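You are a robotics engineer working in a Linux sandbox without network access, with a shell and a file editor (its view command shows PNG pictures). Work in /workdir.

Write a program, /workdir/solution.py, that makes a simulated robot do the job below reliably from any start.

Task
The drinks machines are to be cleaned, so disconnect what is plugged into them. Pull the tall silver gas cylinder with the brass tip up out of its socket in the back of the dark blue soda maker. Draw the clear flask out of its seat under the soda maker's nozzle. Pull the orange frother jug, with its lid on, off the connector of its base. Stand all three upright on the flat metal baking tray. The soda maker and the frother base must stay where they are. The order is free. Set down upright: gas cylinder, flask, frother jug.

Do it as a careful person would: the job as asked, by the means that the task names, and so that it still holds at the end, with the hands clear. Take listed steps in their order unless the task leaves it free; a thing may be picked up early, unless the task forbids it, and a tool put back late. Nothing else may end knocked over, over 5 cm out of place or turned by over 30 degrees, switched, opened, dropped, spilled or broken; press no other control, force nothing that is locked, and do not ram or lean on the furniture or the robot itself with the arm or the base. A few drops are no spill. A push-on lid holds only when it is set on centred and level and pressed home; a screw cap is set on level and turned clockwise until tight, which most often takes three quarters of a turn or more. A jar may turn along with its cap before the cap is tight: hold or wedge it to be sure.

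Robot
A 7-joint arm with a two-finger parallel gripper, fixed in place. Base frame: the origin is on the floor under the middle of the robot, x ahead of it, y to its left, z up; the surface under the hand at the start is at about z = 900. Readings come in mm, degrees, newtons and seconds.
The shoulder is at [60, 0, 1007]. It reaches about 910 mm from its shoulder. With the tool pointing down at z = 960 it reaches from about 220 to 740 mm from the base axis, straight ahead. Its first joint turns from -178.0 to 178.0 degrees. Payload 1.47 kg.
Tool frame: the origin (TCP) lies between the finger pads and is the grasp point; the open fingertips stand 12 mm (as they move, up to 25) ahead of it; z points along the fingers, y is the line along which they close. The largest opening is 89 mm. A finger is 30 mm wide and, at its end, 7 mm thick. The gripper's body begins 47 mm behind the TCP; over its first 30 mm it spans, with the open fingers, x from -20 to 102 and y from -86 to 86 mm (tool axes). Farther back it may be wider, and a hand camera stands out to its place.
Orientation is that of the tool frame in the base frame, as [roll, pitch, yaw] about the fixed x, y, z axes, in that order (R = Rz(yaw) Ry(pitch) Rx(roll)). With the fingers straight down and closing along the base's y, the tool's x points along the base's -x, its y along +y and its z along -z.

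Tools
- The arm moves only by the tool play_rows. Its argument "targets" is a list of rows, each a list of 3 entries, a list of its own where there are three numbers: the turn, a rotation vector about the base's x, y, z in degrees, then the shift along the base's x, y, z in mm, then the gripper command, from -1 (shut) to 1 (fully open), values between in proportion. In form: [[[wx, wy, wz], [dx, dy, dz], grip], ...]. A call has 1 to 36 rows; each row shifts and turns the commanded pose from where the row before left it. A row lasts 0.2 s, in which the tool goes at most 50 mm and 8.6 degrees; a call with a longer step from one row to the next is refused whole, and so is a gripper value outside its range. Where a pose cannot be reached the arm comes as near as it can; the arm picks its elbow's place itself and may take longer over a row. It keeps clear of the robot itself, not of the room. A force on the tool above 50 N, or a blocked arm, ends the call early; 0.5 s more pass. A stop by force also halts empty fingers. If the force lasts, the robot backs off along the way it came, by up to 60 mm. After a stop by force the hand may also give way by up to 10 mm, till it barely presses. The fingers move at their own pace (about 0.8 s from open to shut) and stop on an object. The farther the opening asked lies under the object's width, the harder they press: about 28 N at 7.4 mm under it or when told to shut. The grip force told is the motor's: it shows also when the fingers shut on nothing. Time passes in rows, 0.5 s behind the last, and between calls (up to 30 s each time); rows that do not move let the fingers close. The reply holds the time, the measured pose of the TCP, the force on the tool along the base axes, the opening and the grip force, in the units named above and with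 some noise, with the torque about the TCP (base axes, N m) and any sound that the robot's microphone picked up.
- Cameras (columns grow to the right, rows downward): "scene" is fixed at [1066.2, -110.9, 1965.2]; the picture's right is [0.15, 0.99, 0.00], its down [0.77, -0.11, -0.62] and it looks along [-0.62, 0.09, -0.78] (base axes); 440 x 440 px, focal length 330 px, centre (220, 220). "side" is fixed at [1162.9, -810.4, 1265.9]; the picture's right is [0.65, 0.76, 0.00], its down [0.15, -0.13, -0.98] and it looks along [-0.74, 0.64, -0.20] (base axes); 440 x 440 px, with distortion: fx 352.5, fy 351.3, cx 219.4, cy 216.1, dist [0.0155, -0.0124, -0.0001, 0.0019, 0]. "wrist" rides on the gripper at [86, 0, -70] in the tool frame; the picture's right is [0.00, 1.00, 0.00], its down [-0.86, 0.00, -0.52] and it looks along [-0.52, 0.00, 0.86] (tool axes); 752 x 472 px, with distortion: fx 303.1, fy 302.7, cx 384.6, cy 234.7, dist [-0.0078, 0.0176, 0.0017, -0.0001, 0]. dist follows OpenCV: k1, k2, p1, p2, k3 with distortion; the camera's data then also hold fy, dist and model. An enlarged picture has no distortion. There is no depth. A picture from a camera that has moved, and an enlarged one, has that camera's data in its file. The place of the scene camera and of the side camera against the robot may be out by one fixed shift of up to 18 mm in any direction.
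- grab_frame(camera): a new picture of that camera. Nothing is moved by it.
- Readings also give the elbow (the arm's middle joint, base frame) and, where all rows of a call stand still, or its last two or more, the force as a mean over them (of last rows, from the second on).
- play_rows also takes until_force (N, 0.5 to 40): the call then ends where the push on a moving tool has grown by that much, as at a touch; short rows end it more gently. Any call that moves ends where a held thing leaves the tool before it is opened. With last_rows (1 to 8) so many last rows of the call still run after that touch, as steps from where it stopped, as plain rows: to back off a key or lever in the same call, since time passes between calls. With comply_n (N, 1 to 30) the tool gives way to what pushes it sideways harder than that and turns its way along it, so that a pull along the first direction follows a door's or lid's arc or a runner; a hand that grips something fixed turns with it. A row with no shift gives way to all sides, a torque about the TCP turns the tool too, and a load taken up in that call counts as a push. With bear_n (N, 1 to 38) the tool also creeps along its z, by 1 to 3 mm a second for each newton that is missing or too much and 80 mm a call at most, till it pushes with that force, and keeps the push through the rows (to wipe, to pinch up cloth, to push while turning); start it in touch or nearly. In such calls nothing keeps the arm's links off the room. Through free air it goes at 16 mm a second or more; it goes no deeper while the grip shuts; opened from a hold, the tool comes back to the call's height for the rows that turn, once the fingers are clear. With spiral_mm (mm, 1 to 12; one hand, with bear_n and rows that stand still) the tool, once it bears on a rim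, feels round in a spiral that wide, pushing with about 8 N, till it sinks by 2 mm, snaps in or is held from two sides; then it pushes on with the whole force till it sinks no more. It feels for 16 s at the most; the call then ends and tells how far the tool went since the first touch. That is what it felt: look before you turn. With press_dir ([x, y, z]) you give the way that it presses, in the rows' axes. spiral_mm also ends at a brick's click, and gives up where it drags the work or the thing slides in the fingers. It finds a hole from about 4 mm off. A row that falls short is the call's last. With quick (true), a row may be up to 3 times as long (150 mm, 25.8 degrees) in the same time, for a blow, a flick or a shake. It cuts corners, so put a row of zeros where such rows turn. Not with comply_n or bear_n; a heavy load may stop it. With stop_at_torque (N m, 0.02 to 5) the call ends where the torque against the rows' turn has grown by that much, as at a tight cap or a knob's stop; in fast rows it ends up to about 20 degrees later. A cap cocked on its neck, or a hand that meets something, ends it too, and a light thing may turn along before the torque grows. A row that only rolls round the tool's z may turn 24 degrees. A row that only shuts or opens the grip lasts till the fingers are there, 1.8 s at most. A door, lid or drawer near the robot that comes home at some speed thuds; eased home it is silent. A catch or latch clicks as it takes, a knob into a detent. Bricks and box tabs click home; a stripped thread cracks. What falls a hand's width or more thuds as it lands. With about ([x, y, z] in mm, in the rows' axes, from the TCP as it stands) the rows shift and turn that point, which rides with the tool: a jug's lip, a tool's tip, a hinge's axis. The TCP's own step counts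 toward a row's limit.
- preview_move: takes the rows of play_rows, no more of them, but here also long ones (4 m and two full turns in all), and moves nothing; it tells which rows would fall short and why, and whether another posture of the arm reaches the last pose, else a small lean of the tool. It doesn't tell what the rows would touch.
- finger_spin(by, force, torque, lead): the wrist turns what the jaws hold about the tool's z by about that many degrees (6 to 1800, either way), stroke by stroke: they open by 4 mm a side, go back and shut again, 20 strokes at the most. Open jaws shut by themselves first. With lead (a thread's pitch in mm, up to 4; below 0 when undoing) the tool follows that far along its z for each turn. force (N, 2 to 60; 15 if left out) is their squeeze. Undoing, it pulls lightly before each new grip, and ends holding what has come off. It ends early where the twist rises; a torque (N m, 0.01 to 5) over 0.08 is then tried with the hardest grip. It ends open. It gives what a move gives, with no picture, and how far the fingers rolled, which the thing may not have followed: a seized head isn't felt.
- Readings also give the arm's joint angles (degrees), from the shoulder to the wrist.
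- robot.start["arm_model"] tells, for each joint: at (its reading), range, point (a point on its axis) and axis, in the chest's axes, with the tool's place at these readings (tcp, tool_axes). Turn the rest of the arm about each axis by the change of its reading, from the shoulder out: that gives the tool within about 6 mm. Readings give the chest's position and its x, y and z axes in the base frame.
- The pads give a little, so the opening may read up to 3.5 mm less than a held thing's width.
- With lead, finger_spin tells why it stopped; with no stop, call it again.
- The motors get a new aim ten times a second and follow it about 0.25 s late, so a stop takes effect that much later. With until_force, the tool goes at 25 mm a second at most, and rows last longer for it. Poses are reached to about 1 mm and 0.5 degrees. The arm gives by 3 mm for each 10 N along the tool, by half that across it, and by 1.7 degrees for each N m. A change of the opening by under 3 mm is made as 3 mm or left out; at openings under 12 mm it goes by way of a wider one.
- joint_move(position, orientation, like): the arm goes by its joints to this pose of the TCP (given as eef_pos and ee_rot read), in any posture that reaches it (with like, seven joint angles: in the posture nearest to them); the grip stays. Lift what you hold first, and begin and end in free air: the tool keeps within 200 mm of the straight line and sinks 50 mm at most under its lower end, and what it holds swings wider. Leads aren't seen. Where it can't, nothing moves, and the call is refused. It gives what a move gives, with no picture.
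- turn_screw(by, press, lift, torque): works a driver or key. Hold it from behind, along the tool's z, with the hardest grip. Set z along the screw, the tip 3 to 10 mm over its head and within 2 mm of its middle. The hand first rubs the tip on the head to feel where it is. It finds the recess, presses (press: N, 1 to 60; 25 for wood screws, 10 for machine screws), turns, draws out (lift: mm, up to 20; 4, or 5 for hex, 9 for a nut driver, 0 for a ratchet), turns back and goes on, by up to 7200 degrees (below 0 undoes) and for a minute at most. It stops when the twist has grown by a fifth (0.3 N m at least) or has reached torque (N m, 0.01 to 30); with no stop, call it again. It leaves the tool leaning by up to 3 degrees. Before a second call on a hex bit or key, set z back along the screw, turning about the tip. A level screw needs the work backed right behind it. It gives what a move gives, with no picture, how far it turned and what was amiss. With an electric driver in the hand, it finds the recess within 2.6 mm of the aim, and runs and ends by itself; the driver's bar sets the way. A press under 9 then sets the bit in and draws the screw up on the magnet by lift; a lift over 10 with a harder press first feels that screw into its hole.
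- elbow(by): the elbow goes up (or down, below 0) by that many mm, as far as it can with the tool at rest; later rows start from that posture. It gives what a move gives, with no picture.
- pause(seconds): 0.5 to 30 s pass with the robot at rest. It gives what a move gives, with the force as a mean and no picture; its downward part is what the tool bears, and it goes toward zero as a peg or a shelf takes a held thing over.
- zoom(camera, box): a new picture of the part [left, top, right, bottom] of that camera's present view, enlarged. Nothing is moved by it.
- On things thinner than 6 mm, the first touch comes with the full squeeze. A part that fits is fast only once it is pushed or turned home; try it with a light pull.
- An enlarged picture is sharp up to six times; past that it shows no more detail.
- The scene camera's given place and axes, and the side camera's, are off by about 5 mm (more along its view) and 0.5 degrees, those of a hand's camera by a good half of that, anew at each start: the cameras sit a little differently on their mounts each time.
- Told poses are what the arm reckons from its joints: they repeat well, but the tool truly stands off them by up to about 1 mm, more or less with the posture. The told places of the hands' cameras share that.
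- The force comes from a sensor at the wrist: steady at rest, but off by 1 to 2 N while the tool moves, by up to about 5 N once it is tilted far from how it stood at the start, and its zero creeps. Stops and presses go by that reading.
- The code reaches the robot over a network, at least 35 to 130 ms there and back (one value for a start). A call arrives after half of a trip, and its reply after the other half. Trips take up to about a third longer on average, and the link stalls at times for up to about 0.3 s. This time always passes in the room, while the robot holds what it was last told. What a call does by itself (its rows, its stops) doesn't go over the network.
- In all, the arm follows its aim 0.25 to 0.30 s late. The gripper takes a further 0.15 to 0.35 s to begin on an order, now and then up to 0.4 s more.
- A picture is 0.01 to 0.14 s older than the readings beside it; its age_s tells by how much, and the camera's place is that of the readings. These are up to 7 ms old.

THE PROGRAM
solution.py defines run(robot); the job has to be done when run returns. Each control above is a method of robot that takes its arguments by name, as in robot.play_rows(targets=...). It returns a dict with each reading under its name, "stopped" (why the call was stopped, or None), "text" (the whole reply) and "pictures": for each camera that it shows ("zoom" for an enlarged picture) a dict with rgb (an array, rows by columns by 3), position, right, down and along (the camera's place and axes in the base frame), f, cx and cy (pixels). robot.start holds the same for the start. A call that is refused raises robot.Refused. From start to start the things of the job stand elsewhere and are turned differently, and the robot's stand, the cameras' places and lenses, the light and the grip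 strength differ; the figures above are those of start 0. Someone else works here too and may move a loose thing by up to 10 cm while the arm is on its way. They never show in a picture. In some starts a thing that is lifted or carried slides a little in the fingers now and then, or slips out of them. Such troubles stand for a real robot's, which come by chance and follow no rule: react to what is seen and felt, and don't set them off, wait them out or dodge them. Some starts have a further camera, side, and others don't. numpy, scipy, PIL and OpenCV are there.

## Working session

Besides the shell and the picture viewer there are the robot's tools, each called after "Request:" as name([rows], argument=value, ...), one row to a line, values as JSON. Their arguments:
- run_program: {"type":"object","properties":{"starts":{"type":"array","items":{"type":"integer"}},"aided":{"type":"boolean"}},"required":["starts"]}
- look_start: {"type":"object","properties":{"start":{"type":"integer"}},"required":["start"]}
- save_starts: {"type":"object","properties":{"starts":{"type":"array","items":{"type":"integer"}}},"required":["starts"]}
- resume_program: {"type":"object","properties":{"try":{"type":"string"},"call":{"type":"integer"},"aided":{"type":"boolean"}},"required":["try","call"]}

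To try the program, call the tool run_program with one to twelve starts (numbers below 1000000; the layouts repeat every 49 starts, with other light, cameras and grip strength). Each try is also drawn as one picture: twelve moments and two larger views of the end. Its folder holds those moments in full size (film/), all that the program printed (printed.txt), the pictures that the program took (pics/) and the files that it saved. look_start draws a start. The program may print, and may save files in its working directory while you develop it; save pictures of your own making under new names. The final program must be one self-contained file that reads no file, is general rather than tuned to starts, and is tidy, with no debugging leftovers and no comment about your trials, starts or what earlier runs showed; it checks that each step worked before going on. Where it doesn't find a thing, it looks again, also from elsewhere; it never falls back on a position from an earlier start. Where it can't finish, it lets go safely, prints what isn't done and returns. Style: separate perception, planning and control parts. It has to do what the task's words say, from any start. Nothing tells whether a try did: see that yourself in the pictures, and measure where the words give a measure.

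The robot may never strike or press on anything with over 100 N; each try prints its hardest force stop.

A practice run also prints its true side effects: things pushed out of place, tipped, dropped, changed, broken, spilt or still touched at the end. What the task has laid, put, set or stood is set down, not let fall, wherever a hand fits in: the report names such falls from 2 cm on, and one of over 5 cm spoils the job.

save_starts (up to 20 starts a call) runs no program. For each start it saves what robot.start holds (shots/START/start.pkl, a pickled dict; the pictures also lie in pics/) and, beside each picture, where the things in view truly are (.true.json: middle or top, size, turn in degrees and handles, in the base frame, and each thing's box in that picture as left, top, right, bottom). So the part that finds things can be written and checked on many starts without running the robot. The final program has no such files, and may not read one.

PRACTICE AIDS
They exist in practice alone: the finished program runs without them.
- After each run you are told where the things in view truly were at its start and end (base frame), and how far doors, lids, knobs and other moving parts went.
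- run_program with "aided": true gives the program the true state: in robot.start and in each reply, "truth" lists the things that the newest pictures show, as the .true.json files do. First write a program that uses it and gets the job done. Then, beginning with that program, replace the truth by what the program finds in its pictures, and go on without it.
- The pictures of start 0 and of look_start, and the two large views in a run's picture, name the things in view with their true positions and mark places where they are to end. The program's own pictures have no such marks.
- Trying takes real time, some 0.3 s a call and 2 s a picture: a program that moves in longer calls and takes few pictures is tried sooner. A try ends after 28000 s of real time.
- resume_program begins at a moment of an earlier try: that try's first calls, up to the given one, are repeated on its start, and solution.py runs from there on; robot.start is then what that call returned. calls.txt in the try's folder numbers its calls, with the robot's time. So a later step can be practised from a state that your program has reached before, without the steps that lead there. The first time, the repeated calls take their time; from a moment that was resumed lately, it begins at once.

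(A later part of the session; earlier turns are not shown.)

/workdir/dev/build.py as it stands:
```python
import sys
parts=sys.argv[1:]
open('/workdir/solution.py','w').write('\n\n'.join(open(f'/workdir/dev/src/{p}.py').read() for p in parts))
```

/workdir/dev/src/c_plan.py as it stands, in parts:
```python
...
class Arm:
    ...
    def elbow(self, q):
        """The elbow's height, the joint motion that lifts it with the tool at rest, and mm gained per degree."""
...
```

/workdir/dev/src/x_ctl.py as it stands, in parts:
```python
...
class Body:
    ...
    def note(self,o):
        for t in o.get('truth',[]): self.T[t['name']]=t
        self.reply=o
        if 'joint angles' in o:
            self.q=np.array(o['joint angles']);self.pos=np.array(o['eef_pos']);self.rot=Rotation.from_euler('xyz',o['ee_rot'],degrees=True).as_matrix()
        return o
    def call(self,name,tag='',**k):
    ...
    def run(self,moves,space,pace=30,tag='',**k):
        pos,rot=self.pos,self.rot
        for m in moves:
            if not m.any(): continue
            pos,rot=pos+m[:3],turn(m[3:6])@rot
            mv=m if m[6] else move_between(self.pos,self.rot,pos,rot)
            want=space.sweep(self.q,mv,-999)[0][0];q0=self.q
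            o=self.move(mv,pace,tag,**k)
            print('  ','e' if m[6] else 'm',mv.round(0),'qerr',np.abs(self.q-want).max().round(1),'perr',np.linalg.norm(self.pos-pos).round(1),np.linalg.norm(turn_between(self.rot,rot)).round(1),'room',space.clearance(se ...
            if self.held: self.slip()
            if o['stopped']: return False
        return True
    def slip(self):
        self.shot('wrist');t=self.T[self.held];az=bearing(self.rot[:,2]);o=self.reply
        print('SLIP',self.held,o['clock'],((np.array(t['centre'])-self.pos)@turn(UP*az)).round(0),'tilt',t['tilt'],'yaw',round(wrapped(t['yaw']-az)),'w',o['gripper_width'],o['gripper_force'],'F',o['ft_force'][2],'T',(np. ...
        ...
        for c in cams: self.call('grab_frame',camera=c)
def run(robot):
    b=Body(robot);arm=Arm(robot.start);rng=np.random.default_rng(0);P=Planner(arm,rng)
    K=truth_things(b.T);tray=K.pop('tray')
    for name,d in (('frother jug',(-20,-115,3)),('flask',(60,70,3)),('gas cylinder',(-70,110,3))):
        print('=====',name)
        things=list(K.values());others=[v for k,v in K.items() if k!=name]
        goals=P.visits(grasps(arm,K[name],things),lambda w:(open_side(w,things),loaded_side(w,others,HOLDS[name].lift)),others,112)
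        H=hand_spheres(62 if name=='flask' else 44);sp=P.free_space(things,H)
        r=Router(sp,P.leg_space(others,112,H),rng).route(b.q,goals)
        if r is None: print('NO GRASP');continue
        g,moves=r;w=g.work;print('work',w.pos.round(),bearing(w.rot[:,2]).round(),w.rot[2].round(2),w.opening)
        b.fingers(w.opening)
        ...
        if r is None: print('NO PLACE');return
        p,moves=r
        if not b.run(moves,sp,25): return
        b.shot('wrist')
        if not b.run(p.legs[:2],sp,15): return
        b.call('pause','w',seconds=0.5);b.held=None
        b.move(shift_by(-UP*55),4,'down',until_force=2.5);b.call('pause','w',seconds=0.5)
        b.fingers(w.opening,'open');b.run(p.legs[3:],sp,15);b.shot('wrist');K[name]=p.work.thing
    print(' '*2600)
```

Request:
run_program(starts=[2,13,26,49], aided=true)

```text
start 2: the program crashed; ended at 22 s after 9 calls; force stops 0; side effects: frother jug is still touched; picture: runs/013_start2/film.png
truly, at the start (base frame, mm): gas cylinder middle [335.0, 68.0, 1073.0], turned 89.0 degrees; baking tray middle [520.0, -458.0, 909.0], turned -90.0 degrees; soda flask middle [458.0, 66.0, 1028.0], turned 89.0 degrees; frother jug middle [510.0, 472.0, 987.0], turned 90.0 degrees; soda maker middle [404.0, 67.0, 1075.0], turned 89.0 degrees; milk frother base middle [527.0, 450.0, 915.0], turned 90.0 degrees; gas key middle [458.0, 66.0, 1228.0], slid to -0.0 (shut 0.0, open 3.0); soda maker head middle [455.0, 66.0, 1197.0], slid to 0.4 (shut 0.0, open 30.0); citrus press lever middle [422.0, -121.0, 1428.0], turned to -0.0 degrees (shut 0.0, open 105.0); citrus press ram middle [500.0, -170.0, 1209.0], slid to -0.0 (shut 0.0, open 85.0); lever citrus press middle [485.0, -170.0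, 1095.0], turned 90.0 degrees
truly, at the end (base frame, mm): gas cylinder middle [335.0, 68.0, 1073.0], turned 89.0 degrees; baking tray middle [520.0, -458.0, 909.0], turned -90.0 degrees; soda flask middle [458.0, 66.0, 1028.0], turned 89.0 degrees; frother jug middle [511.0, 471.0, 987.0], turned 91.0 degrees; soda maker middle [404.0, 67.0, 1075.0], turned 89.0 degrees; milk frother base middle [527.0, 450.0, 915.0], turned 90.0 degrees; frother lid middle [512.0, 450.0, 1058.0], turned 91.0 degrees; milk frother base plug middle [377.0, 560.0, 962.0], turned 90.0 degrees; milk frother base cord middle [416.0, 528.0, 908.0]; frother key middle [585.0, 450.0, 923.0], slid to -0.0 (shut 0.0, open 3.0); egg boiler lid middle [520.0, 720.0, 1004.0], turned 90.0 degrees; egg boiler middle [527.0, 720.0, 926.0], turned 90.0 degrees; water jug middle [670.0, 433.0, 970.0], turned 80.0 degrees; egg water measure middle [695.0, 590.0, 938.0], turned 90.0 degrees; egg boiler switch middle [626.0, 720.0, 925.0], turned to -8.0 degrees (shut -8.0, open 8.0); walnut middle [714.0, 752.0, 921.0], turned 90.0 degrees
truly, parts that move: gas key slides from 0 (shut) to 3 (open) mm: -0 at the start, -0 to -0 on the way, -0 at the end; soda maker head slides from 0 (shut) to 30 (open) mm: 0.4 at the start, 0.4 to 0.4 on the way, 0.4 at the end; citrus press lever turns from 0 (shut) to 105 (open) degrees: -0 at the start, -0 to -0 on the way, -0 at the end; citrus press ram slides from 0 (shut) to 85 (open) mm: -0 at the start, -0 to -0 on the way, -0 at the end; frother key slides from 0 (shut) to 3 (open) mm: -0 at the start, -0 to -0 on the way, -0 at the end; egg boiler switch turns from -8 (shut) to 8 (open) degrees: -8 at the start, -8 to -8 on the way, -8 at the end
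===== frother jug
work [ 499.  534. 1010.] -15.0 [ 0.81  0.   -0.59] 28
   m [ 176.  403. -170.   80.    4. -156.    0.] qerr 0.4 perr 1.0 0.3 room 36.0
   m [   0.    0. -104.   -0.   -0.  -20.    0.] qerr 1.2 perr 0.9 0.4 room -6.0
@ in play_rows 19.9 [499.2, 533.7, 1010.1] [179.8, -53.9, -14.9] F [-1.6, 0.3, 1.4] T [0.04, 0.0, 0.0] w 28.2 0.0  
@ shut play_rows 21.7 [499.1, 533.8, 1009.8] [-179.8, -53.9, -15.2] F [-2.3, 0.6, 1.4] T [0.18, -0.03, -0.04] w 12.2 28.0  
Traceback (most recent call last):
  File "solution.py", line 751, in run
    b.fingers(0,'shut');b.held=name.replace('flask','soda flask');b.slip()
                                                                  ~~~~~~^^
  File "solution.py", line 731, in slip
    print('SLIP',self.held,o['clock'],((np.array(t['centre'])-self.pos)@turn(UP*az)).round(0),'tilt',t['tilt'],'yaw',round(wrapped(t['yaw']-az)),'w',o['gripper_width'],o['gripper_force'],'F',o['ft_force'][2],'T',(np.array(o['torque'])@turn(UP*az)).round(2))
                           ~^^^^^^^^^
KeyError: 'clock'

start 13: the program crashed; ended at 47 s after 13 calls; force stops 0; side effects: frother jug is still touched; picture: runs/013_start13/film.png
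truly, at the start (base frame, mm): gas cylinder middle [459.0, 330.0, 1073.0], turned 59.0 degrees; baking tray middle [470.0, -408.0, 909.0], turned -90.0 degrees; soda flask middle [565.0, 268.0, 1028.0], turned 59.0 degrees; frother jug middle [460.0, 522.0, 987.0], turned 90.0 degrees; soda maker middle [518.0, 295.0, 1075.0], turned 59.0 degrees; milk frother base middle [477.0, 500.0, 915.0], turned 90.0 degrees; citrus press lever middle [372.0, -71.0, 1428.0], turned to -0.0 degrees (shut 0.0, open 105.0); citrus press ram middle [450.0, -120.0, 1209.0], slid to -0.0 (shut 0.0, open 85.0); lever citrus press middle [435.0, -120.0, 1095.0], turned 90.0 degrees
truly, at the end (base frame, mm): gas cylinder middle [459.0, 330.0, 1073.0], turned 59.0 degrees; baking tray middle [470.0, -408.0, 909.0], turned -90.0 degrees; soda flask middle [565.0, 268.0, 1028.0], turned 59.0 degrees; frother jug middle [461.0, 522.0, 987.0], turned 90.0 degrees; soda maker middle [518.0, 295.0, 1075.0], turned 59.0 degrees; milk frother base middle [477.0, 500.0, 915.0], turned 90.0 degrees; frother lid middle [462.0, 500.0, 1058.0], turned 90.0 degrees; milk frother base plug middle [327.0, 610.0, 962.0], turned 90.0 degrees; milk frother base cord middle [366.0, 577.0, 908.0]; frother key middle [535.0, 500.0, 923.0], slid to -0.0 (shut 0.0, open 3.0); egg boiler lid middle [470.0, 770.0, 1004.0], turned 90.0 degrees; egg boiler middle [478.0, 770.0, 926.0], turned 90.0 degrees; water jug middle [621.0, 483.0, 970.0], turned 80.0 degrees; egg water measure middle [645.0, 640.0, 938.0], turned 90.0 degrees; egg boiler switch middle [577.0, 770.0, 925.0], turned to -8.0 degrees (shut -8.0, open 8.0); walnut middle [665.0, 802.0, 921.0], turned 90.0 degrees
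truly, parts that move: citrus press lever turns from 0 (shut) to 105 (open) degrees: -0 at the start, -0 to -0 on the way, -0 at the end; citrus press ram slides from 0 (shut) to 85 (open) mm: -0 at the start, -0 to -0 on the way, -0 at the end; gas key slides from 0 (shut) to 3 (open) mm: -0 at the start, -0 to -0 on the way, -0 at the end; soda maker head slides from 0 (shut) to 30 (open) mm: 0.4 at the start, 0.4 to 0.4 on the way, 0.4 at the end; frother key slides from 0 (shut) to 3 (open) mm: -0 at the start, -0 to -0 on the way, -0 at the end; egg boiler switch turns from -8 (shut) to 8 (open) degrees: -8 at the start, -8 to -8 on the way, -8 at the end
===== frother jug
work [ 452.  583. 1007.] -15.0 [ 0.84  0.   -0.54] 28
   m [-177. -295. -161.   -1.   43.   30.    0.] qerr 0.3 perr 0.7 0.3 room 62.0
   m [-125.   60.  462.  -41.   13.    3.    0.] qerr 1.7 perr 1.3 0.3 room 58.0
   m [324.  55. 181. -46.  25.  56.   0.] qerr 0.6 perr 0.7 0.3 room 72.0
   m [160. 267. -41.  -1.  -1.  53.   0.] qerr 1.1 perr 0.6 0.5 room 28.0
   m [ 111.  408. -166.   27.   14.   82.    0.] qerr 1.6 perr 0.8 0.5 room 36.0
   m [-170.  234. -449.  -69.   21.  -12.    0.] qerr 13.9 perr 1.1 0.6 room 36.0
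   m [   0.    0. -106.   -0.   -0.  -41.    0.] qerr 1.0 perr 0.5 0.3 room -29.0
@ in play_rows 45.1 [452.8, 584.1, 1008.0] [179.8, -57.1, -14.9] F [0.4, -0.3, 1.4] T [0.06, 0.2, 0.03] w 27.6 0.1  
@ shut play_rows 46.9 [452.6, 584.2, 1007.6] [-179.8, -57.1, -15.4] F [-0.5, -0.7, 1.6] T [0.25, 0.17, 0.04] w 12.0 24.7  
Traceback (most recent call last):
  File "solution.py", line 751, in run
    b.fingers(0,'shut');b.held=name.replace('flask','soda flask');b.slip()
                                                                  ~~~~~~^^
  File "solution.py", line 731, in slip
    print('SLIP',self.held,o['clock'],((np.array(t['centre'])-self.pos)@turn(UP*az)).round(0),'tilt',t['tilt'],'yaw',round(wrapped(t['yaw']-az)),'w',o['gripper_width'],o['gripper_force'],'F',o['ft_force'][2],'T',(np.array(o['torque'])@turn(UP*az)).round(2))
                           ~^^^^^^^^^
KeyError: 'clock'

start 26: the program crashed; ended at 39 s after 12 calls; force stops 0; side effects: frother jug is still touched; picture: runs/013_start26/film.png
truly, at the start (base frame, mm): gas cylinder middle [394.0, 298.0, 1073.0], turned 10.0 degrees; baking tray middle [520.0, -408.0, 909.0], turned -90.0 degrees; soda flask middle [415.0, 177.0, 1028.0], turned 10.0 degrees; frother jug middle [510.0, 522.0, 987.0], turned 90.0 degrees; soda maker middle [406.0, 230.0, 1075.0], turned 10.0 degrees; milk frother base middle [527.0, 500.0, 915.0], turned 90.0 degrees; citrus press ram middle [500.0, -120.0, 1209.0], slid to -0.0 (shut 0.0, open 85.0); lever citrus press middle [485.0, -120.0, 1095.0], turned 90.0 degrees; citrus press lever middle [422.0, -71.0, 1428.0], turned to -0.0 degrees (shut 0.0, open 105.0)
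truly, at the end (base frame, mm): gas cylinder middle [394.0, 298.0, 1073.0], turned 10.0 degrees; baking tray middle [520.0, -408.0, 909.0], turned -90.0 degrees; soda flask middle [415.0, 177.0, 1028.0], turned 10.0 degrees; frother jug middle [511.0, 522.0, 987.0], turned 90.0 degrees; soda maker middle [406.0, 230.0, 1075.0], turned 10.0 degrees; milk frother base middle [527.0, 500.0, 915.0], turned 90.0 degrees; frother lid middle [512.0, 500.0, 1058.0], turned 90.0 degrees; milk frother base plug middle [377.0, 610.0, 962.0], turned 90.0 degrees; frother key middle [585.0, 500.0, 923.0], slid to -0.0 (shut 0.0, open 3.0); egg boiler lid middle [520.0, 770.0, 1004.0], turned 90.0 degrees; egg boiler middle [528.0, 770.0, 926.0], turned 90.0 degrees; water jug middle [671.0, 483.0, 970.0], turned 80.0 degrees; egg water measure middle [695.0, 640.0, 938.0], turned 90.0 degrees; egg boiler switch middle [627.0, 770.0, 925.0], turned to -8.0 degrees (shut -8.0, open 8.0); walnut middle [715.0, 802.0, 921.0], turned 90.0 degrees; egg boiler plug middle [377.0, 890.0, 962.0], turned 90.0 degrees
truly, parts that move: citrus press ram slides from 0 (shut) to 85 (open) mm: -0 at the start, -0 to -0 on the way, -0 at the end; citrus press lever turns from 0 (shut) to 105 (open) degrees: -0 at the start, -0 to -0 on the way, -0 at the end; gas key slides from 0 (shut) to 3 (open) mm: -0 at the start, -0 to -0 on the way, -0 at the end; soda maker head slides from 0 (shut) to 30 (open) mm: 0.4 at the start, 0.4 to 0.4 on the way, 0.4 at the end; frother key slides from 0 (shut) to 3 (open) mm: -0 at the start, -0 to -0 on the way, -0 at the end; egg boiler switch turns from -8 (shut) to 8 (open) degrees: -8 at the start, -8 to -8 on the way, -8 at the end
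===== frother jug
work [ 499.  583. 1010.] -10.0 [ 0.81  0.   -0.59] 28
   m [ 37. 129.  67.   6.  -7.  30.   0.] qerr 0.6 perr 1.2 0.3 room 47.0
   m [-234.  562.  142.   92.   10.  125.    0.] qerr 4.2 perr 1.3 0.3 room 52.0
   m [ 233.  180. -169.   18.  -72.  -65.    0.] qerr 1.1 perr 0.5 0.3 room 47.0
   m [ 150.   -0. -104.  -64.  -41.   -1.    0.] qerr 1.1 perr 0.4 0.3 room 30.0
   m [   0.    0. -111.   -0.    0.   -6.    0.] qerr 1.4 perr 0.6 0.2 room -21.0
@ in play_rows 36.8 [499.3, 582.5, 1009.9] [179.9, -54.2, -10.2] F [-0.2, 0.0, 0.0] T [0.0, -0.02, 0.01] w 27.6 0.1  
@ shut play_rows 39.2 [499.3, 583.2, 1010.3] [-179.2, -53.5, -10.9] F [-0.4, -0.1, 0.0] T [0.32, 0.02, 0.03] w 12.0 28.0  
Traceback (most recent call last):
  File "solution.py", line 751, in run
    b.fingers(0,'shut');b.held=name.replace('flask','soda flask');b.slip()
                                                                  ~~~~~~^^
  File "solution.py", line 731, in slip
    print('SLIP',self.held,o['clock'],((np.array(t['centre'])-self.pos)@turn(UP*az)).round(0),'tilt',t['tilt'],'yaw',round(wrapped(t['yaw']-az)),'w',o['gripper_width'],o['gripper_force'],'F',o['ft_force'][2],'T',(np.array(o['torque'])@turn(UP*az)).round(2))
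                           ~^^^^^^^^^
KeyError: 'clock'

start 49: the program crashed; ended at 27 s after 11 calls; force stops 0; side effects: frother jug is still touched; picture: runs/013_start49/film.png
truly, at the start (base frame, mm): gas cylinder middle [396.0, 281.0, 1073.0], turned 97.0 degrees; baking tray middle [570.0, -458.0, 909.0], turned -90.0 degrees; soda flask middle [518.0, 295.0, 1028.0], turned 97.0 degrees; frother jug middle [560.0, 472.0, 987.0], turned 90.0 degrees; soda maker middle [464.0, 289.0, 1075.0], turned 97.0 degrees; milk frother base middle [577.0, 450.0, 915.0], turned 90.0 degrees; citrus press ram middle [550.0, -170.0, 1209.0], slid to -0.0 (shut 0.0, open 85.0); lever citrus press middle [535.0, -170.0, 1095.0], turned 90.0 degrees; citrus press lever middle [472.0, -121.0, 1428.0], turned to -0.0 degrees (shut 0.0, open 105.0)
truly, at the end (base frame, mm): gas cylinder middle [396.0, 281.0, 1073.0], turned 97.0 degrees; baking tray middle [570.0, -458.0, 909.0], turned -90.0 degrees; soda flask middle [518.0, 295.0, 1028.0], turned 97.0 degrees; frother jug middle [561.0, 472.0, 987.0], turned 91.0 degrees; soda maker middle [464.0, 289.0, 1075.0], turned 97.0 degrees; milk frother base middle [577.0, 450.0, 915.0], turned 90.0 degrees; frother lid middle [562.0, 450.0, 1058.0], turned 91.0 degrees; frother key middle [635.0, 450.0, 923.0], slid to -0.0 (shut 0.0, open 3.0); egg boiler lid middle [570.0, 720.0, 1004.0], turned 90.0 degrees; egg boiler middle [578.0, 720.0, 926.0], turned 90.0 degrees; water jug middle [721.0, 433.0, 970.0], turned 80.0 degrees; egg water measure middle [745.0, 590.0, 938.0], turned 90.0 degrees; egg boiler switch middle [677.0, 720.0, 925.0], turned to -8.0 degrees (shut -8.0, open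 8.0); soda maker head middle [515.0, 295.0, 1197.0], slid to 0.4 (shut 0.0, open 30.0); walnut middle [765.0, 752.0, 921.0], turned 90.0 degrees; gas key middle [518.0, 295.0, 1228.0], slid to -0.0 (shut 0.0, open 3.0)
truly, parts that move: citrus press ram slides from 0 (shut) to 85 (open) mm: -0 at the start, -0 to -0 on the way, -0 at the end; citrus press lever turns from 0 (shut) to 105 (open) degrees: -0 at the start, -0 to -0 on the way, -0 at the end; gas key slides from 0 (shut) to 3 (open) mm: -0 at the start, -0 to -0 on the way, -0 at the end; soda maker head slides from 0 (shut) to 30 (open) mm: 0.4 at the start, 0.4 to 0.4 on the way, 0.4 at the end; frother key slides from 0 (shut) to 3 (open) mm: -0 at the start, -0 to -0 on the way, -0 at the end; mill crank turns from 0 (shut) to 360 (open) degrees: -0 at the start, -0 to -0 on the way, -0 at the end; egg boiler switch turns from -8 (shut) to 8 (open) degrees: -8 at the start, -8 to -8 on the way, -8 at the end
===== frother jug
work [ 549.  534. 1010.] -15.0 [ 0.81  0.   -0.59] 28
   m [114. 417. 145. -79.   6.  83.   0.] qerr 1.1 perr 1.1 0.2 room 36.0
   m [ 76. 128. -87.  -5.  11.  24.   0.] qerr 0.9 perr 0.7 0.3 room 35.0
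   e [ 0.  0.  0.  0.  0.  0. 51.] qerr 41.9 perr 0.6 0.4 room 35.0
   m [ -43.  133. -146.  -18.   17.   32.    0.] qerr 0.7 perr 0.6 0.4 room 20.0
   m [   0.    0. -106.    0.    0.   -7.    0.] qerr 0.2 perr 0.7 0.2 room -8.0
@ in play_rows 25.2 [548.8, 534.4, 1010.5] [179.8, -54.1, -14.9] F [-0.1, 0.2, 0.1] T [-0.01, 0.01, -0.03] w 28.4 0.0  
@ shut play_rows 27.1 [548.6, 534.6, 1010.2] [-179.6, -54.1, -15.3] F [-0.7, 0.7, 0.0] T [0.15, -0.02, -0.07] w 12.4 28.2  
Traceback (most recent call last):
  File "solution.py", line 751, in run
    b.fingers(0,'shut');b.held=name.replace('flask','soda flask');b.slip()
                                                                  ~~~~~~^^
  File "solution.py", line 731, in slip
    print('SLIP',self.held,o['clock'],((np.array(t['centre'])-self.pos)@turn(UP*az)).round(0),'tilt',t['tilt'],'yaw',round(wrapped(t['yaw']-az)),'w',o['gripper_width'],o['gripper_force'],'F',o['ft_force'][2],'T',(np.array(o['torque'])@turn(UP*az)).round(2))
                           ~^^^^^^^^^
KeyError: 'clock'
```

```bash
cd /workdir; python3 - <<'E'
s=open('dev/src/x_ctl.py').read()
s=s.replace("        self.reply=o\n        if 'joint angles' in o:\n","        if 'joint angles' in o:\n            self.reply=o\n")
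s=s.replace("            if self.held: self.slip()\n","            if m[6]: print('ELBOW',m[6].round(),q0,'want',want.round(),'got',self.q,[space.arm.elbow(x)[0].round() for x in (q0,want,self.q)],o['elbow'])\n            if self.held: self.slip()\n")
s=s.replace("def run(robot):","def run(robot):\n    try: go(robot)\n    finally: print(' '*2600)\ndef go(robot):").replace("    print(' '*2600)\n","")
s=s.replace("    finally:def go","    finally: print(' '*2600)\ndef go")
open('dev/src/x_ctl.py','w').write(s)
E
grep -n -A3 'def run(robot)' dev/src/x_ctl.py; python3 dev/build.py a_head c_plan x_truth x_ctl; python3 -c "import solution"
```

```text
45:def run(robot):
46-    try: go(robot)
47-    finally: print(' '*2600)
48-def go(robot):
```

Request:
run_program(starts=[2,26,49], aided=true)

```text
start 2: the program ran to its end; ended at 171 s after 58 calls; force stops 0; side effects: soda flask tipped; gas cylinder tipped; soda maker was pushed out of place; lettuce leaf was pushed out of place; soda head is still touched; soda flask is still touched; picture: runs/014_start2/film.png
truly, at the start (base frame, mm): gas cylinder middle [335.0, 68.0, 1073.0], turned 89.0 degrees; baking tray middle [520.0, -458.0, 909.0], turned -90.0 degrees; soda flask middle [458.0, 66.0, 1028.0], turned 89.0 degrees; frother jug middle [510.0, 472.0, 987.0], turned 90.0 degrees; soda maker middle [404.0, 67.0, 1075.0], turned 89.0 degrees; milk frother base middle [527.0, 450.0, 915.0], turned 90.0 degrees; gas key middle [458.0, 66.0, 1228.0], slid to -0.0 (shut 0.0, open 3.0); soda maker head middle [455.0, 66.0, 1197.0], slid to 0.4 (shut 0.0, open 30.0); citrus press lever middle [422.0, -121.0, 1428.0], turned to -0.0 degrees (shut 0.0, open 105.0); citrus press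 ram middle [500.0, -170.0, 1209.0], slid to -0.0 (shut 0.0, open 85.0); lever citrus press middle [485.0, -170.0, 1095.0], turned 90.0 degrees
truly, at the end (base frame, mm): gas cylinder middle [646.0, -43.0, 1088.0], turned -175.0 degrees; baking tray middle [520.0, -458.0, 909.0], turned -90.0 degrees; soda flask middle [585.0, 85.0, 1136.0], turned 158.0 degrees; frother jug middle [520.0, -551.0, 966.0], turned 55.0 degrees; soda maker middle [640.0, 45.0, 1122.0], turned -176.0 degrees; milk frother base middle [527.0, 450.0, 915.0], turned 90.0 degrees; soda maker head middle [673.0, 52.0, 1250.0], slid to -0.0 (shut 0.0, open 30.0); gas key middle [682.0, 44.0, 1279.0], slid to -0.0 (shut 0.0, open 3.0); spinner crank middle [853.0, 32.0, 1039.0], turned to 0.0 degrees (shut 0.0, open 360.0); citrus press ram middle [500.0, -170.0, 1209.0], slid to -0.0 (shut 0.0, open 85.0); spinner lid middle [825.0, 220.0, 1058.0], turned 0.0 degrees; lettuce heart leaf middle [655.0, 47.0, 918.0]; lettuce heart leaf middle [595.0, 36.0, 911.0], turned 88.0 degrees; salad plate middle [623.0, 35.0, 910.0], turned 88.0 degrees; lever citrus press middle [485.0, -170.0, 1095.0], turned 90.0 degrees; spinner basket middle [825.0, 220.0, 968.0], turned to 0.0 degrees (shut 0.0, open 360.0)
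truly, parts that move: gas key slides from 0 (shut) to 3 (open) mm: -0 at the start, -0 to -0 on the way, -0 at the end; soda maker head slides from 0 (shut) to 30 (open) mm: 0.4 at the start, -0 to 0.4 on the way, -0 at the end; citrus press lever turns from 0 (shut) to 105 (open) degrees: -0 at the start, -0 to -0 on the way, -0 at the end; citrus press ram slides from 0 (shut) to 85 (open) mm: -0 at the start, -0 to -0 on the way, -0 at the end; frother key slides from 0 (shut) to 3 (open) mm: -0 at the start, -0 to -0 on the way, -0 at the end; egg boiler switch turns from -8 (shut) to 8 (open) degrees: -8 at the start, -8 to -8 on the way, -8 at the end; spinner crank turns from 0 (shut) to 360 (open) degrees: 0 at the start, 0 to 0 on the way, 0 at the end; spinner basket turns from 0 (shut) to 360 (open) degrees: 0 at the start, 0 to 0 on the way, 0 at the end

start 26: the program ran to its end; ended at 248 s after 108 calls; force stops 0; side effects: none; picture: runs/014_start26/film.png
truly, at the start (base frame, mm): gas cylinder middle [394.0, 298.0, 1073.0], turned 10.0 degrees; baking tray middle [520.0, -408.0, 909.0], turned -90.0 degrees; soda flask middle [415.0, 177.0, 1028.0], turned 10.0 degrees; frother jug middle [510.0, 522.0, 987.0], turned 90.0 degrees; soda maker middle [406.0, 230.0, 1075.0], turned 10.0 degrees; milk frother base middle [527.0, 500.0, 915.0], turned 90.0 degrees; citrus press ram middle [500.0, -120.0, 1209.0], slid to -0.0 (shut 0.0, open 85.0); lever citrus press middle [485.0, -120.0, 1095.0], turned 90.0 degrees; citrus press lever middle [422.0, -71.0, 1428.0], turned to -0.0 degrees (shut 0.0, open 105.0)
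truly, at the end (base frame, mm): gas cylinder middle [451.0, -299.0, 1056.0], turned 15.0 degrees; baking tray middle [520.0, -408.0, 909.0], turned -90.0 degrees; soda flask middle [579.0, -338.0, 1011.0], turned -20.0 degrees; frother jug middle [514.0, -505.0, 966.0], turned 47.0 degrees; soda maker middle [406.0, 230.0, 1075.0], turned 10.0 degrees; milk frother base middle [527.0, 500.0, 915.0], turned 90.0 degrees; citrus press ram middle [500.0, -120.0, 1209.0], slid to -0.0 (shut 0.0, open 85.0); lever citrus press middle [485.0, -120.0, 1095.0], turned 90.0 degrees; citrus press lever middle [422.0, -71.0, 1428.0], turned to -0.0 degrees (shut 0.0, open 105.0); frother lid middle [500.0, -521.0, 1037.0], turned 65.0 degrees; juice glass middle [690.0, -190.0, 945.0], turned 180.0 degrees; juice glass middle [680.0, -80.0, 945.0], turned 180.0 degrees; gas key middle [415.0, 177.0, 1228.0], slid to -0.0 (shut 0.0, open 3.0)
truly, parts that move: citrus press ram slides from 0 (shut) to 85 (open) mm: -0 at the start, -0 to -0 on the way, -0 at the end; citrus press lever turns from 0 (shut) to 105 (open) degrees: -0 at the start, -0 to -0 on the way, -0 at the end; gas key slides from 0 (shut) to 3 (open) mm: -0 at the start, -0 to -0 on the way, -0 at the end; soda maker head slides from 0 (shut) to 30 (open) mm: 0.4 at the start, 0.3 to 0.4 on the way, 0.3 at the end; frother key slides from 0 (shut) to 3 (open) mm: -0 at the start, -0 to -0 on the way, -0 at the end; egg boiler switch turns from -8 (shut) to 8 (open) degrees: -8 at the start, -8 to -8 on the way, -8 at the end

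start 49: the program ran to its end; ended at 284 s after 114 calls; force stops 0; side effects: none; picture: runs/014_start49/film.png
truly, at the start (base frame, mm): gas cylinder middle [396.0, 281.0, 1073.0], turned 97.0 degrees; baking tray middle [570.0, -458.0, 909.0], turned -90.0 degrees; soda flask middle [518.0, 295.0, 1028.0], turned 97.0 degrees; frother jug middle [560.0, 472.0, 987.0], turned 90.0 degrees; soda maker middle [464.0, 289.0, 1075.0], turned 97.0 degrees; milk frother base middle [577.0, 450.0, 915.0], turned 90.0 degrees; citrus press ram middle [550.0, -170.0, 1209.0], slid to -0.0 (shut 0.0, open 85.0); lever citrus press middle [535.0, -170.0, 1095.0], turned 90.0 degrees; citrus press lever middle [472.0, -121.0, 1428.0], turned to -0.0 degrees (shut 0.0, open 105.0)
truly, at the end (base frame, mm): gas cylinder middle [502.0, -346.0, 1056.0], turned 120.0 degrees; baking tray middle [570.0, -458.0, 909.0], turned -90.0 degrees; soda flask middle [631.0, -390.0, 1011.0], turned -19.0 degrees; frother jug middle [545.0, -550.0, 966.0], turned 104.0 degrees; soda maker middle [464.0, 289.0, 1075.0], turned 97.0 degrees; milk frother base middle [577.0, 450.0, 915.0], turned 90.0 degrees; citrus press ram middle [550.0, -170.0, 1209.0], slid to -0.0 (shut 0.0, open 85.0); lever citrus press middle [535.0, -170.0, 1095.0], turned 90.0 degrees; frother lid middle [551.0, -570.0, 1037.0], turned 107.0 degrees; citrus press lever middle [472.0, -121.0, 1428.0], turned to -0.0 degrees (shut 0.0, open 105.0); juice glass middle [740.0, -240.0, 945.0], turned 180.0 degrees; dinner fork middle [510.0, -707.0, 901.0], turned -89.0 degrees
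truly, parts that move: citrus press ram slides from 0 (shut) to 85 (open) mm: -0 at the start, -0 to -0 on the way, -0 at the end; citrus press lever turns from 0 (shut) to 105 (open) degrees: -0 at the start, -0 to -0 on the way, -0 at the end; gas key slides from 0 (shut) to 3 (open) mm: -0 at the start, -0 to -0 on the way, -0 at the end; soda maker head slides from 0 (shut) to 30 (open) mm: 0.4 at the start, 0.3 to 0.4 on the way, 0.3 at the end; frother key slides from 0 (shut) to 3 (open) mm: -0 at the start, -0 to -0 on the way, -0 at the end; mill crank turns from 0 (shut) to 360 (open) degrees: -0 at the start, -0 to -0 on the way, -0 at the end; egg boiler switch turns from -8 (shut) to 8 (open) degrees: -8 at the start, -8 to -8 on the way, -8 at the end; spinner basket turns from 0 (shut) to 360 (open) degrees: 0 at the start, 0 to 0 on the way, 0 at the end
```

```bash
cd /workdir; sed -n '/===== flask/,$p' runs/014_start2/printed.txt | cut -c1-250 | grep -v '^ *$'; for s in 2 26 49; do echo "-- $s"; grep -E '^(SLIP|ELBOW|work)' runs/014_start$s/printed.txt | sed 's/frother //;s/soda //;s/gas //;s/  */ /g' | cut -c1-210 | awk '!/cylinder/ || NR%3==0' | head -32; done
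```

```text
===== flask
work [ 460.   72. 1127.] -111.0 [ 0.98  0.   -0.17] 62
   m [-79.   4. 208.   5.  -6. -55.   0.] qerr 0.8 perr 0.6 0.4 room 27.0
   m [-258.    9.   65.  -24.   16.  -85.    0.] qerr 2.0 perr 1.0 0.2 room 74.0
   m [   2.  -98. -225.  -11.  -60.  -15.    0.] qerr 0.5 perr 1.0 0.3 room 72.0
   m [  3. 110. 444. -61. -87.  -5.   0.] qerr 2.4 perr 1.0 0.4 room 39.0
   m [119.  28. -73.   2.  82. -21.   0.] qerr 1.5 perr 1.1 0.2 room 59.0
   m [  53.  369. -114.   29.   78.   18.    0.] qerr 1.5 perr 0.4 0.3 room 55.0
   e [  0.   0.   0.   0.   0.   0. -27.] qerr 2.5 perr 0.3 0.1 room 30.0
ELBOW -27.0 [-43.8 -16.   59.5  74.2 -66.3 134.5  78.6] want [-67. -33.  58.  77. -47. 119.  69.] got [-64.9 -31.   58.5  76.3 -49.6 120.6  70.2] [array([1296.]), array([1267.]), array([1272.])] [46.9, 134.0, 1272.0]
   m [ 86.  10.  21.   2. -14.  13.   0.] qerr 0.5 perr 0.1 0.1 room 36.0
   m [   8.  226. -187.   11.   27.   12.    0.] qerr 1.2 perr 0.8 0.1 room 36.0
   m [  90.  -28. -140.  -30.   -4.  -14.    0.] qerr 0.4 perr 1.2 0.2 room 18.0
   m [ -8. -35.  20.   0.  -8.  -6.   0.] qerr 1.0 perr 0.1 0.2 room 22.0
@ in play_rows 142.8 [460.9, 72.1, 1126.5] [179.3, -79.9, -110.1] F [-0.3, 0.2, 1.5] T [0.26, -0.1, 0.0] w 62.4 0.1  
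@ shut play_rows 145.1 [460.7, 72.7, 1127.0] [179.8, -79.9, -110.5] F [-0.3, 0.4, 1.5] T [0.24, -0.1, -0.01] w 43.5 27.3  
SLIP soda flask 145.1 [  7.  -0. -99.] tilt 0 yaw -160 w 43.5 27.3 F 1.5 T [ 0.01  0.26 -0.01]
@ lift play_rows 146.5 [460.8, 72.6, 1136.4] [177.4, -80.5, -108.0] F [-4.3, 1.1, -8.4] T [-0.04, 0.1, 0.11] w 43.5 27.8  
SLIP soda flask 146.5 [  8.  -1. -99.] tilt 1 yaw -160 w 43.5 27.8 F -8.4 T [-0.08 -0.07  0.11]
@ out play_rows 150.4 [485.2, 240.0, 1136.7] [177.6, -80.3, -78.4] F [-4.7, -6.3, -9.3] T [0.11, 0.03, 0.16] w 43.5 27.5  
   m [ 24. 172.   0.   0.   0.  30.   0.] qerr 0.5 perr 4.3 0.7 room 36.0
SLIP soda flask 150.4 [  8.  -0. -99.] tilt 1 yaw -160 w 43.5 27.5 F -9.3 T [-0.01  0.11  0.16]
@ out play_rows 154.7 [468.9, 251.4, 1278.9] [178.9, -79.7, -78.4] F [-0.8, 0.3, -28.0] T [1.14, -0.88, 0.09] w 43.5 27.4  
   m [-18.   8. 140.  -0.  -0.   1.   0.] qerr 2.2 perr 4.4 1.1 room 34.0
SLIP soda flask 154.7 [-29.   2. -92.] tilt 25 yaw -158 w 43.5 27.4 F -28.0 T [1.07 0.96 0.09]
@ w pause 155.9 [467.8, 251.6, 1278.9] [178.9, -79.7, -78.5] F [-1.1, 0.5, -27.5] T [1.21, -0.85, 0.11] w 43.5 27.7  
@  play_rows 171.2 [640.4, 67.9, 1202.0] [143.9, -58.1, -0.7] F [-5.4, -1.6, -21.6] T [0.52, -0.23, 0.12] w 43.5 27.9 stopped in row 16: the arm was blocked (hand on something outside); the commanded pose is now the measured one 
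   m [ 166. -135.  140.   -0.   -0.   50.    0.] qerr 22.0 perr 222.0 24.7 room -55.0
SLIP soda flask 171.2 [-53. -25. -68.] tilt 46 yaw -162 w 43.5 27.9 F -21.6 T [0.54 0.17 0.12]
-- 2
work [ 499. 534. 1010.] -15.0 [ 0.81 0. -0.59] 28
SLIP jug 21.5 [ 27. -58. -23.] tilt 0 yaw 106 w 12.5 27.6 F 1.6 T [ 0.17 0.05 -0.03]
SLIP jug 23.6 [ 28. -57. -25.] tilt 5 yaw 106 w 12.2 28.1 F -2.3 T [0.33 0.17 0. ]
SLIP jug 26.8 [ 28. -58. -25.] tilt 5 yaw 106 w 12.2 28.5 F -2.6 T [ 0.29 0.11 -0.04]
ELBOW 6.0 [ 42.3 26.8 39.5 71.8 -70.8 83.3 88.8] want [ 56. 23. 18. 72. -61. 77. 87.] got [ 46.8 24.9 32. 72.5 -67.2 80.8 88.2] [array([1250.]), array([1256.]), array([1254.])] [151.9, 139.1, 1253.9]
SLIP jug 39.6 [ 29. -57. -25.] tilt 5 yaw 106 w 12.2 28.1 F -2.5 T [ 0.29 0.15 -0.04]
SLIP jug 44.1 [ 28. -57. -26.] tilt 5 yaw 106 w 12.2 28.5 F -2.6 T [ 0.17 0.22 -0.13]
SLIP jug 49.2 [ 33. -55. -32.] tilt 16 yaw 112 w 12.2 28.0 F -2.6 T [ 0.25 0.17 -0.08]
SLIP jug 55.7 [ 36. -54. -34.] tilt 18 yaw 115 w 12.2 27.9 F -2.5 T [0.36 0.18 0.06]
SLIP jug 59.7 [ 35. -55. -35.] tilt 18 yaw 115 w 12.2 27.8 F -2.2 T [ 0.29 0.13 -0.01]
work [ 460. 72. 1127.] -111.0 [ 0.98 0. -0.17] 62
ELBOW -27.0 [-43.8 -16. 59.5 74.2 -66.3 134.5 78.6] want [-67. -33. 58. 77. -47. 119. 69.] got [-64.9 -31. 58.5 76.3 -49.6 120.6 70.2] [array([1296.]), array([1267.]), array([1272.])] [46.9, 134.0, 1272.0]
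SLIP flask 145.1 [ 7. -0. -99.] tilt 0 yaw -160 w 43.5 27.3 F 1.5 T [ 0.01 0.26 -0.01]
SLIP flask 146.5 [ 8. -1. -99.] tilt 1 yaw -160 w 43.5 27.8 F -8.4 T [-0.08 -0.07 0.11]
SLIP flask 150.4 [ 8. -0. -99.] tilt 1 yaw -160 w 43.5 27.5 F -9.3 T [-0.01 0.11 0.16]
SLIP flask 154.7 [-29. 2. -92.] tilt 25 yaw -158 w 43.5 27.4 F -28.0 T [1.07 0.96 0.09]
SLIP flask 171.2 [-53. -25. -68.] tilt 46 yaw -162 w 43.5 27.9 F -21.6 T [0.54 0.17 0.12]
-- 26
work [ 499. 583. 1010.] -10.0 [ 0.81 0. -0.59] 28
SLIP jug 37.9 [ 23. -59. -23.] tilt 1 yaw 100 w 12.0 28.2 F 0.0 T [ 0.08 -0.06 -0.05]
SLIP jug 40.1 [ 23. -59. -22.] tilt 1 yaw 100 w 12.0 27.4 F -4.1 T [0.3 0.11 0.01]
SLIP jug 41.5 [ 23. -58. -23.] tilt 1 yaw 100 w 12.0 27.7 F -3.8 T [ 0.27 0.14 -0.01]
SLIP jug 44.4 [ 23. -59. -23.] tilt 1 yaw 101 w 12.0 28.1 F -3.7 T [ 0.26 0.16 -0.05]
SLIP jug 63.1 [ 24. -58. -27.] tilt 7 yaw 102 w 12.0 27.7 F -3.7 T [ 0.27 0.13 -0.03]
SLIP jug 66.2 [ 25. -58. -26.] tilt 7 yaw 103 w 12.0 27.9 F -3.6 T [ 0.25 0.19 -0.05]
SLIP jug 76.0 [ 25. -58. -26.] tilt 7 yaw 102 w 12.0 27.7 F -4.0 T [ 0.27 0.09 -0.01]
SLIP jug 82.4 [ 25. -58. -27.] tilt 7 yaw 102 w 12.0 27.4 F -3.8 T [0.29 0.1 0. ]
SLIP jug 85.7 [ 25. -58. -26.] tilt 7 yaw 102 w 12.0 28.4 F -3.8 T [0.29 0.12 0. ]
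work [ 411. 171. 1127.] 60.0 [-1. 0. -0.09] 62
SLIP flask 124.8 [ 7. 0. -98.] tilt 0 yaw -50 w 43.5 27.3 F 0.1 T [-0.01 0. -0.08]
SLIP flask 126.3 [ 7. -0. -98.] tilt 0 yaw -50 w 43.5 27.9 F -1.0 T [-0.02 0.03 -0.1 ]
SLIP flask 129.9 [ 7. 0. -99.] tilt 0 yaw -50 w 43.5 27.3 F -1.2 T [-0.02 0.01 -0.07]
SLIP flask 133.1 [ 7. 0. -99.] tilt 0 yaw -50 w 43.5 28.0 F -1.2 T [-0.01 0.01 -0.09]
SLIP flask 144.5 [ 7. 1. -99.] tilt 1 yaw -50 w 43.5 27.7 F -0.8 T [-0.01 0.06 -0.05]
SLIP flask 148.9 [ 7. 0. -98.] tilt 1 yaw -50 w 43.5 27.4 F -0.5 T [-0.01 0.12 -0.09]
SLIP flask 152.2 [ 7. 2. -98.] tilt 1 yaw -49 w 43.5 27.9 F -0.9 T [-0. 0.04 -0.05]
SLIP flask 156.3 [ 6. 1. -98.] tilt 1 yaw -49 w 43.5 28.5 F -0.7 T [ 0. 0.08 -0.06]
work [ 389. 302. 1212.] -40.0 [ 1. 0. -0.09] 44
ELBOW -81.0 [ 50.3 -40.8 -46.9 74.9 -28.3 80. 57.9] want [102. -66. -12. 71. -96. 120. 75.] got [100.5 -66. -13.1 71. -93.3 118.9 75.1] [array([1252.]), array([1173.]), array([1173.])] [117.0, -241.0, 1173.0]
SLIP cylinder 203.3 [ 5. -0. -140.] tilt 0 yaw 50 w 23.6 27.6 F -9.3 T [-0. 0.06 0.02]
SLIP cylinder 222.0 [ 6. 0. -140.] tilt 0 yaw 46 w 23.2 28.2 F -8.7 T [-0.01 0.15 0.04]
ELBOW 43.0 [ 76.6 -90.5 -30.2 125.1 -120.2 82.5 42.8] want [ 63. -81. -36. 124. -112. 69. 48.] got [ 62.8 -81.2 -35.9 123.8 -111.7 68.8 48.5] [array([1050.]), array([1093.]), array([1094.])] [-41.9, -266.0, 109
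-- 49
work [ 549. 534. 1010.] -15.0 [ 0.81 0. -0.59] 28
ELBOW 51.0 [-91.5 -63.7 68.8 48.6 29.9 80.7 73.8] want [-90. -45. 107. 50. -13. 78. 90.] got [-89. -47.6 99.8 50.1 -6.4 77. 87.1] [array([1154.]), array([1205.]), array([1198.])] [107.9, 222.9, 1197.9]
SLIP jug 26.5 [ 27. -57. -24.] tilt 1 yaw 106 w 12.8 28.2 F -0.1 T [ 0.21 0. -0.01]
SLIP jug 28.6 [ 28. -57. -24.] tilt 1 yaw 107 w 12.1 27.9 F -3.6 T [0.3 0.14 0.02]
SLIP jug 30.9 [ 29. -57. -24.] tilt 1 yaw 107 w 12.1 27.9 F -3.6 T [ 0.3 0.16 -0.01]
SLIP jug 33.6 [ 28. -57. -23.] tilt 1 yaw 107 w 12.1 27.7 F -3.7 T [ 0.22 0.14 -0.1 ]
ELBOW -54.0 [-9.080e+01 -5.610e+01 1.159e+02 3.980e+01 -1.000e-01 7.970e+01
SLIP jug 47.8 [ 29. -58. -23.] tilt 1 yaw 107 w 12.1 28.0 F -3.6 T [ 0.28 0.15 -0.03]
SLIP jug 51.4 [ 27. -57. -24.] tilt 2 yaw 107 w 12.1 27.5 F -4.2 T [ 0.27 0.1 -0.03]
SLIP jug 57.2 [ 28. -57. -24.] tilt 2 yaw 106 w 12.1 27.8 F -4.3 T [ 0.25 0.07 -0.04]
SLIP jug 60.0 [ 28. -57. -23.] tilt 2 yaw 106 w 12.1 27.9 F -4.1 T [0.29 0.1 0. ]
SLIP jug 65.3 [ 29. -57. -22.] tilt 2 yaw 107 w 12.1 27.5 F -4.1 T [ 0.28 0.08 -0.02]
SLIP jug 69.7 [ 28. -57. -23.] tilt 2 yaw 107 w 12.1 27.7 F -4.2 T [ 0.27 0.12 -0.03]
work [ 520. 288. 1127.] 107.0 [ 0.98 0. -0.17] 62
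SLIP flask 131.3 [ 7. 0. -99.] tilt 0 yaw -10 w 43.2 27.6 F 0.4 T [ 0.04 0.05 -0.02]
SLIP flask 132.9 [ 7. 0. -99.] tilt 0 yaw -10 w 43.2 27.9 F -1.3 T [ 0.02 -0.01 -0.06]
SLIP flask 139.1 [ 7. -1. -99.] tilt 1 yaw -10 w 43.2 27.7 F -1.4 T [ 0.01 -0. 0.01]
SLIP flask 143.5 [ 7. 1. -99.] tilt 0 yaw -10 w 43.2 28.2 F -1.1 T [0.02 0.04 0.03]
SLIP flask 156.6 [ 7. -0. -99.] tilt 0 yaw -10 w 43.2 27.4 F -1.3 T [ 0. 0.01 -0.04]
SLIP flask 163.8 [ 7. -1. -99.] tilt 1 yaw -9 w 43.2 27.7 F -0.8 T [-0. 0.07 0. ]
SLIP flask 167.9 [ 7. -1. -100.] tilt 1 yaw -10 w 43.2 27.5 F -0.8 T [-0. 0.08 -0.03]
work [ 390. 279. 1212.] 22.0 [ 1. 0. -0.09] 44
ELBOW -64.0 [-114.5 57.9 120.5 118.5 11. -26.6 -43.6] want [-97. 75. 136. 111. 47. -37. -99.] got [-99.7 73. 133.9 111.9 44.7 -35.4 -93.9] [array([1185.]), array([1119.]), array([1127.])] [52.0, -271.8, 1126.9]
ELBOW -29.0 [-109.2 55.4 158.2 120.3 97.1 -54.6 -79.1] want [-89. 63. 157. 120. 85. -72. -79.] got [-93. 61.3 156.9 120.5 87.4 -68.4 -78.3] [array([1213.]), array([1184.]), array([1190.])] [67.9, -235.1, 1189.9
SLIP cylinder 217.1 [ 7. 0. -139.] tilt 0 yaw 75 w 23.6 27.6 F -9.4 T [-0.01 0.06 -0.03]
ELBOW -56.0 [-66.3 18.8 151. 107.7 87.7 -37.8 -95. ] want [ -12. 45. 129. 104. 66. -71. -107.] got [ -13.2 43.5 128.5 104.9 66.9 -69.2 -105.9] [array([1299.]), array([1239.]), array([1242.])] [242.9, -0.9, 1242
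SLIP cylinder 240.4 [ 7. 1. -140.] tilt 0 yaw 76 w 23.6 27.6 F -9.3 T [0.03 0.09 0.07]
SLIP cylinder 251.6 [ 6. 1. -140.] tilt 0 yaw 78 w 23.2 28.0 F -9.8 T [-0.01 -0.03 0.02]
SLIP cylinder 271.8 [ 6. 1. -141.] tilt 0 yaw 80 w 23.2 27.5 F -9.1 T [-0. 0.09 -0.03]
```

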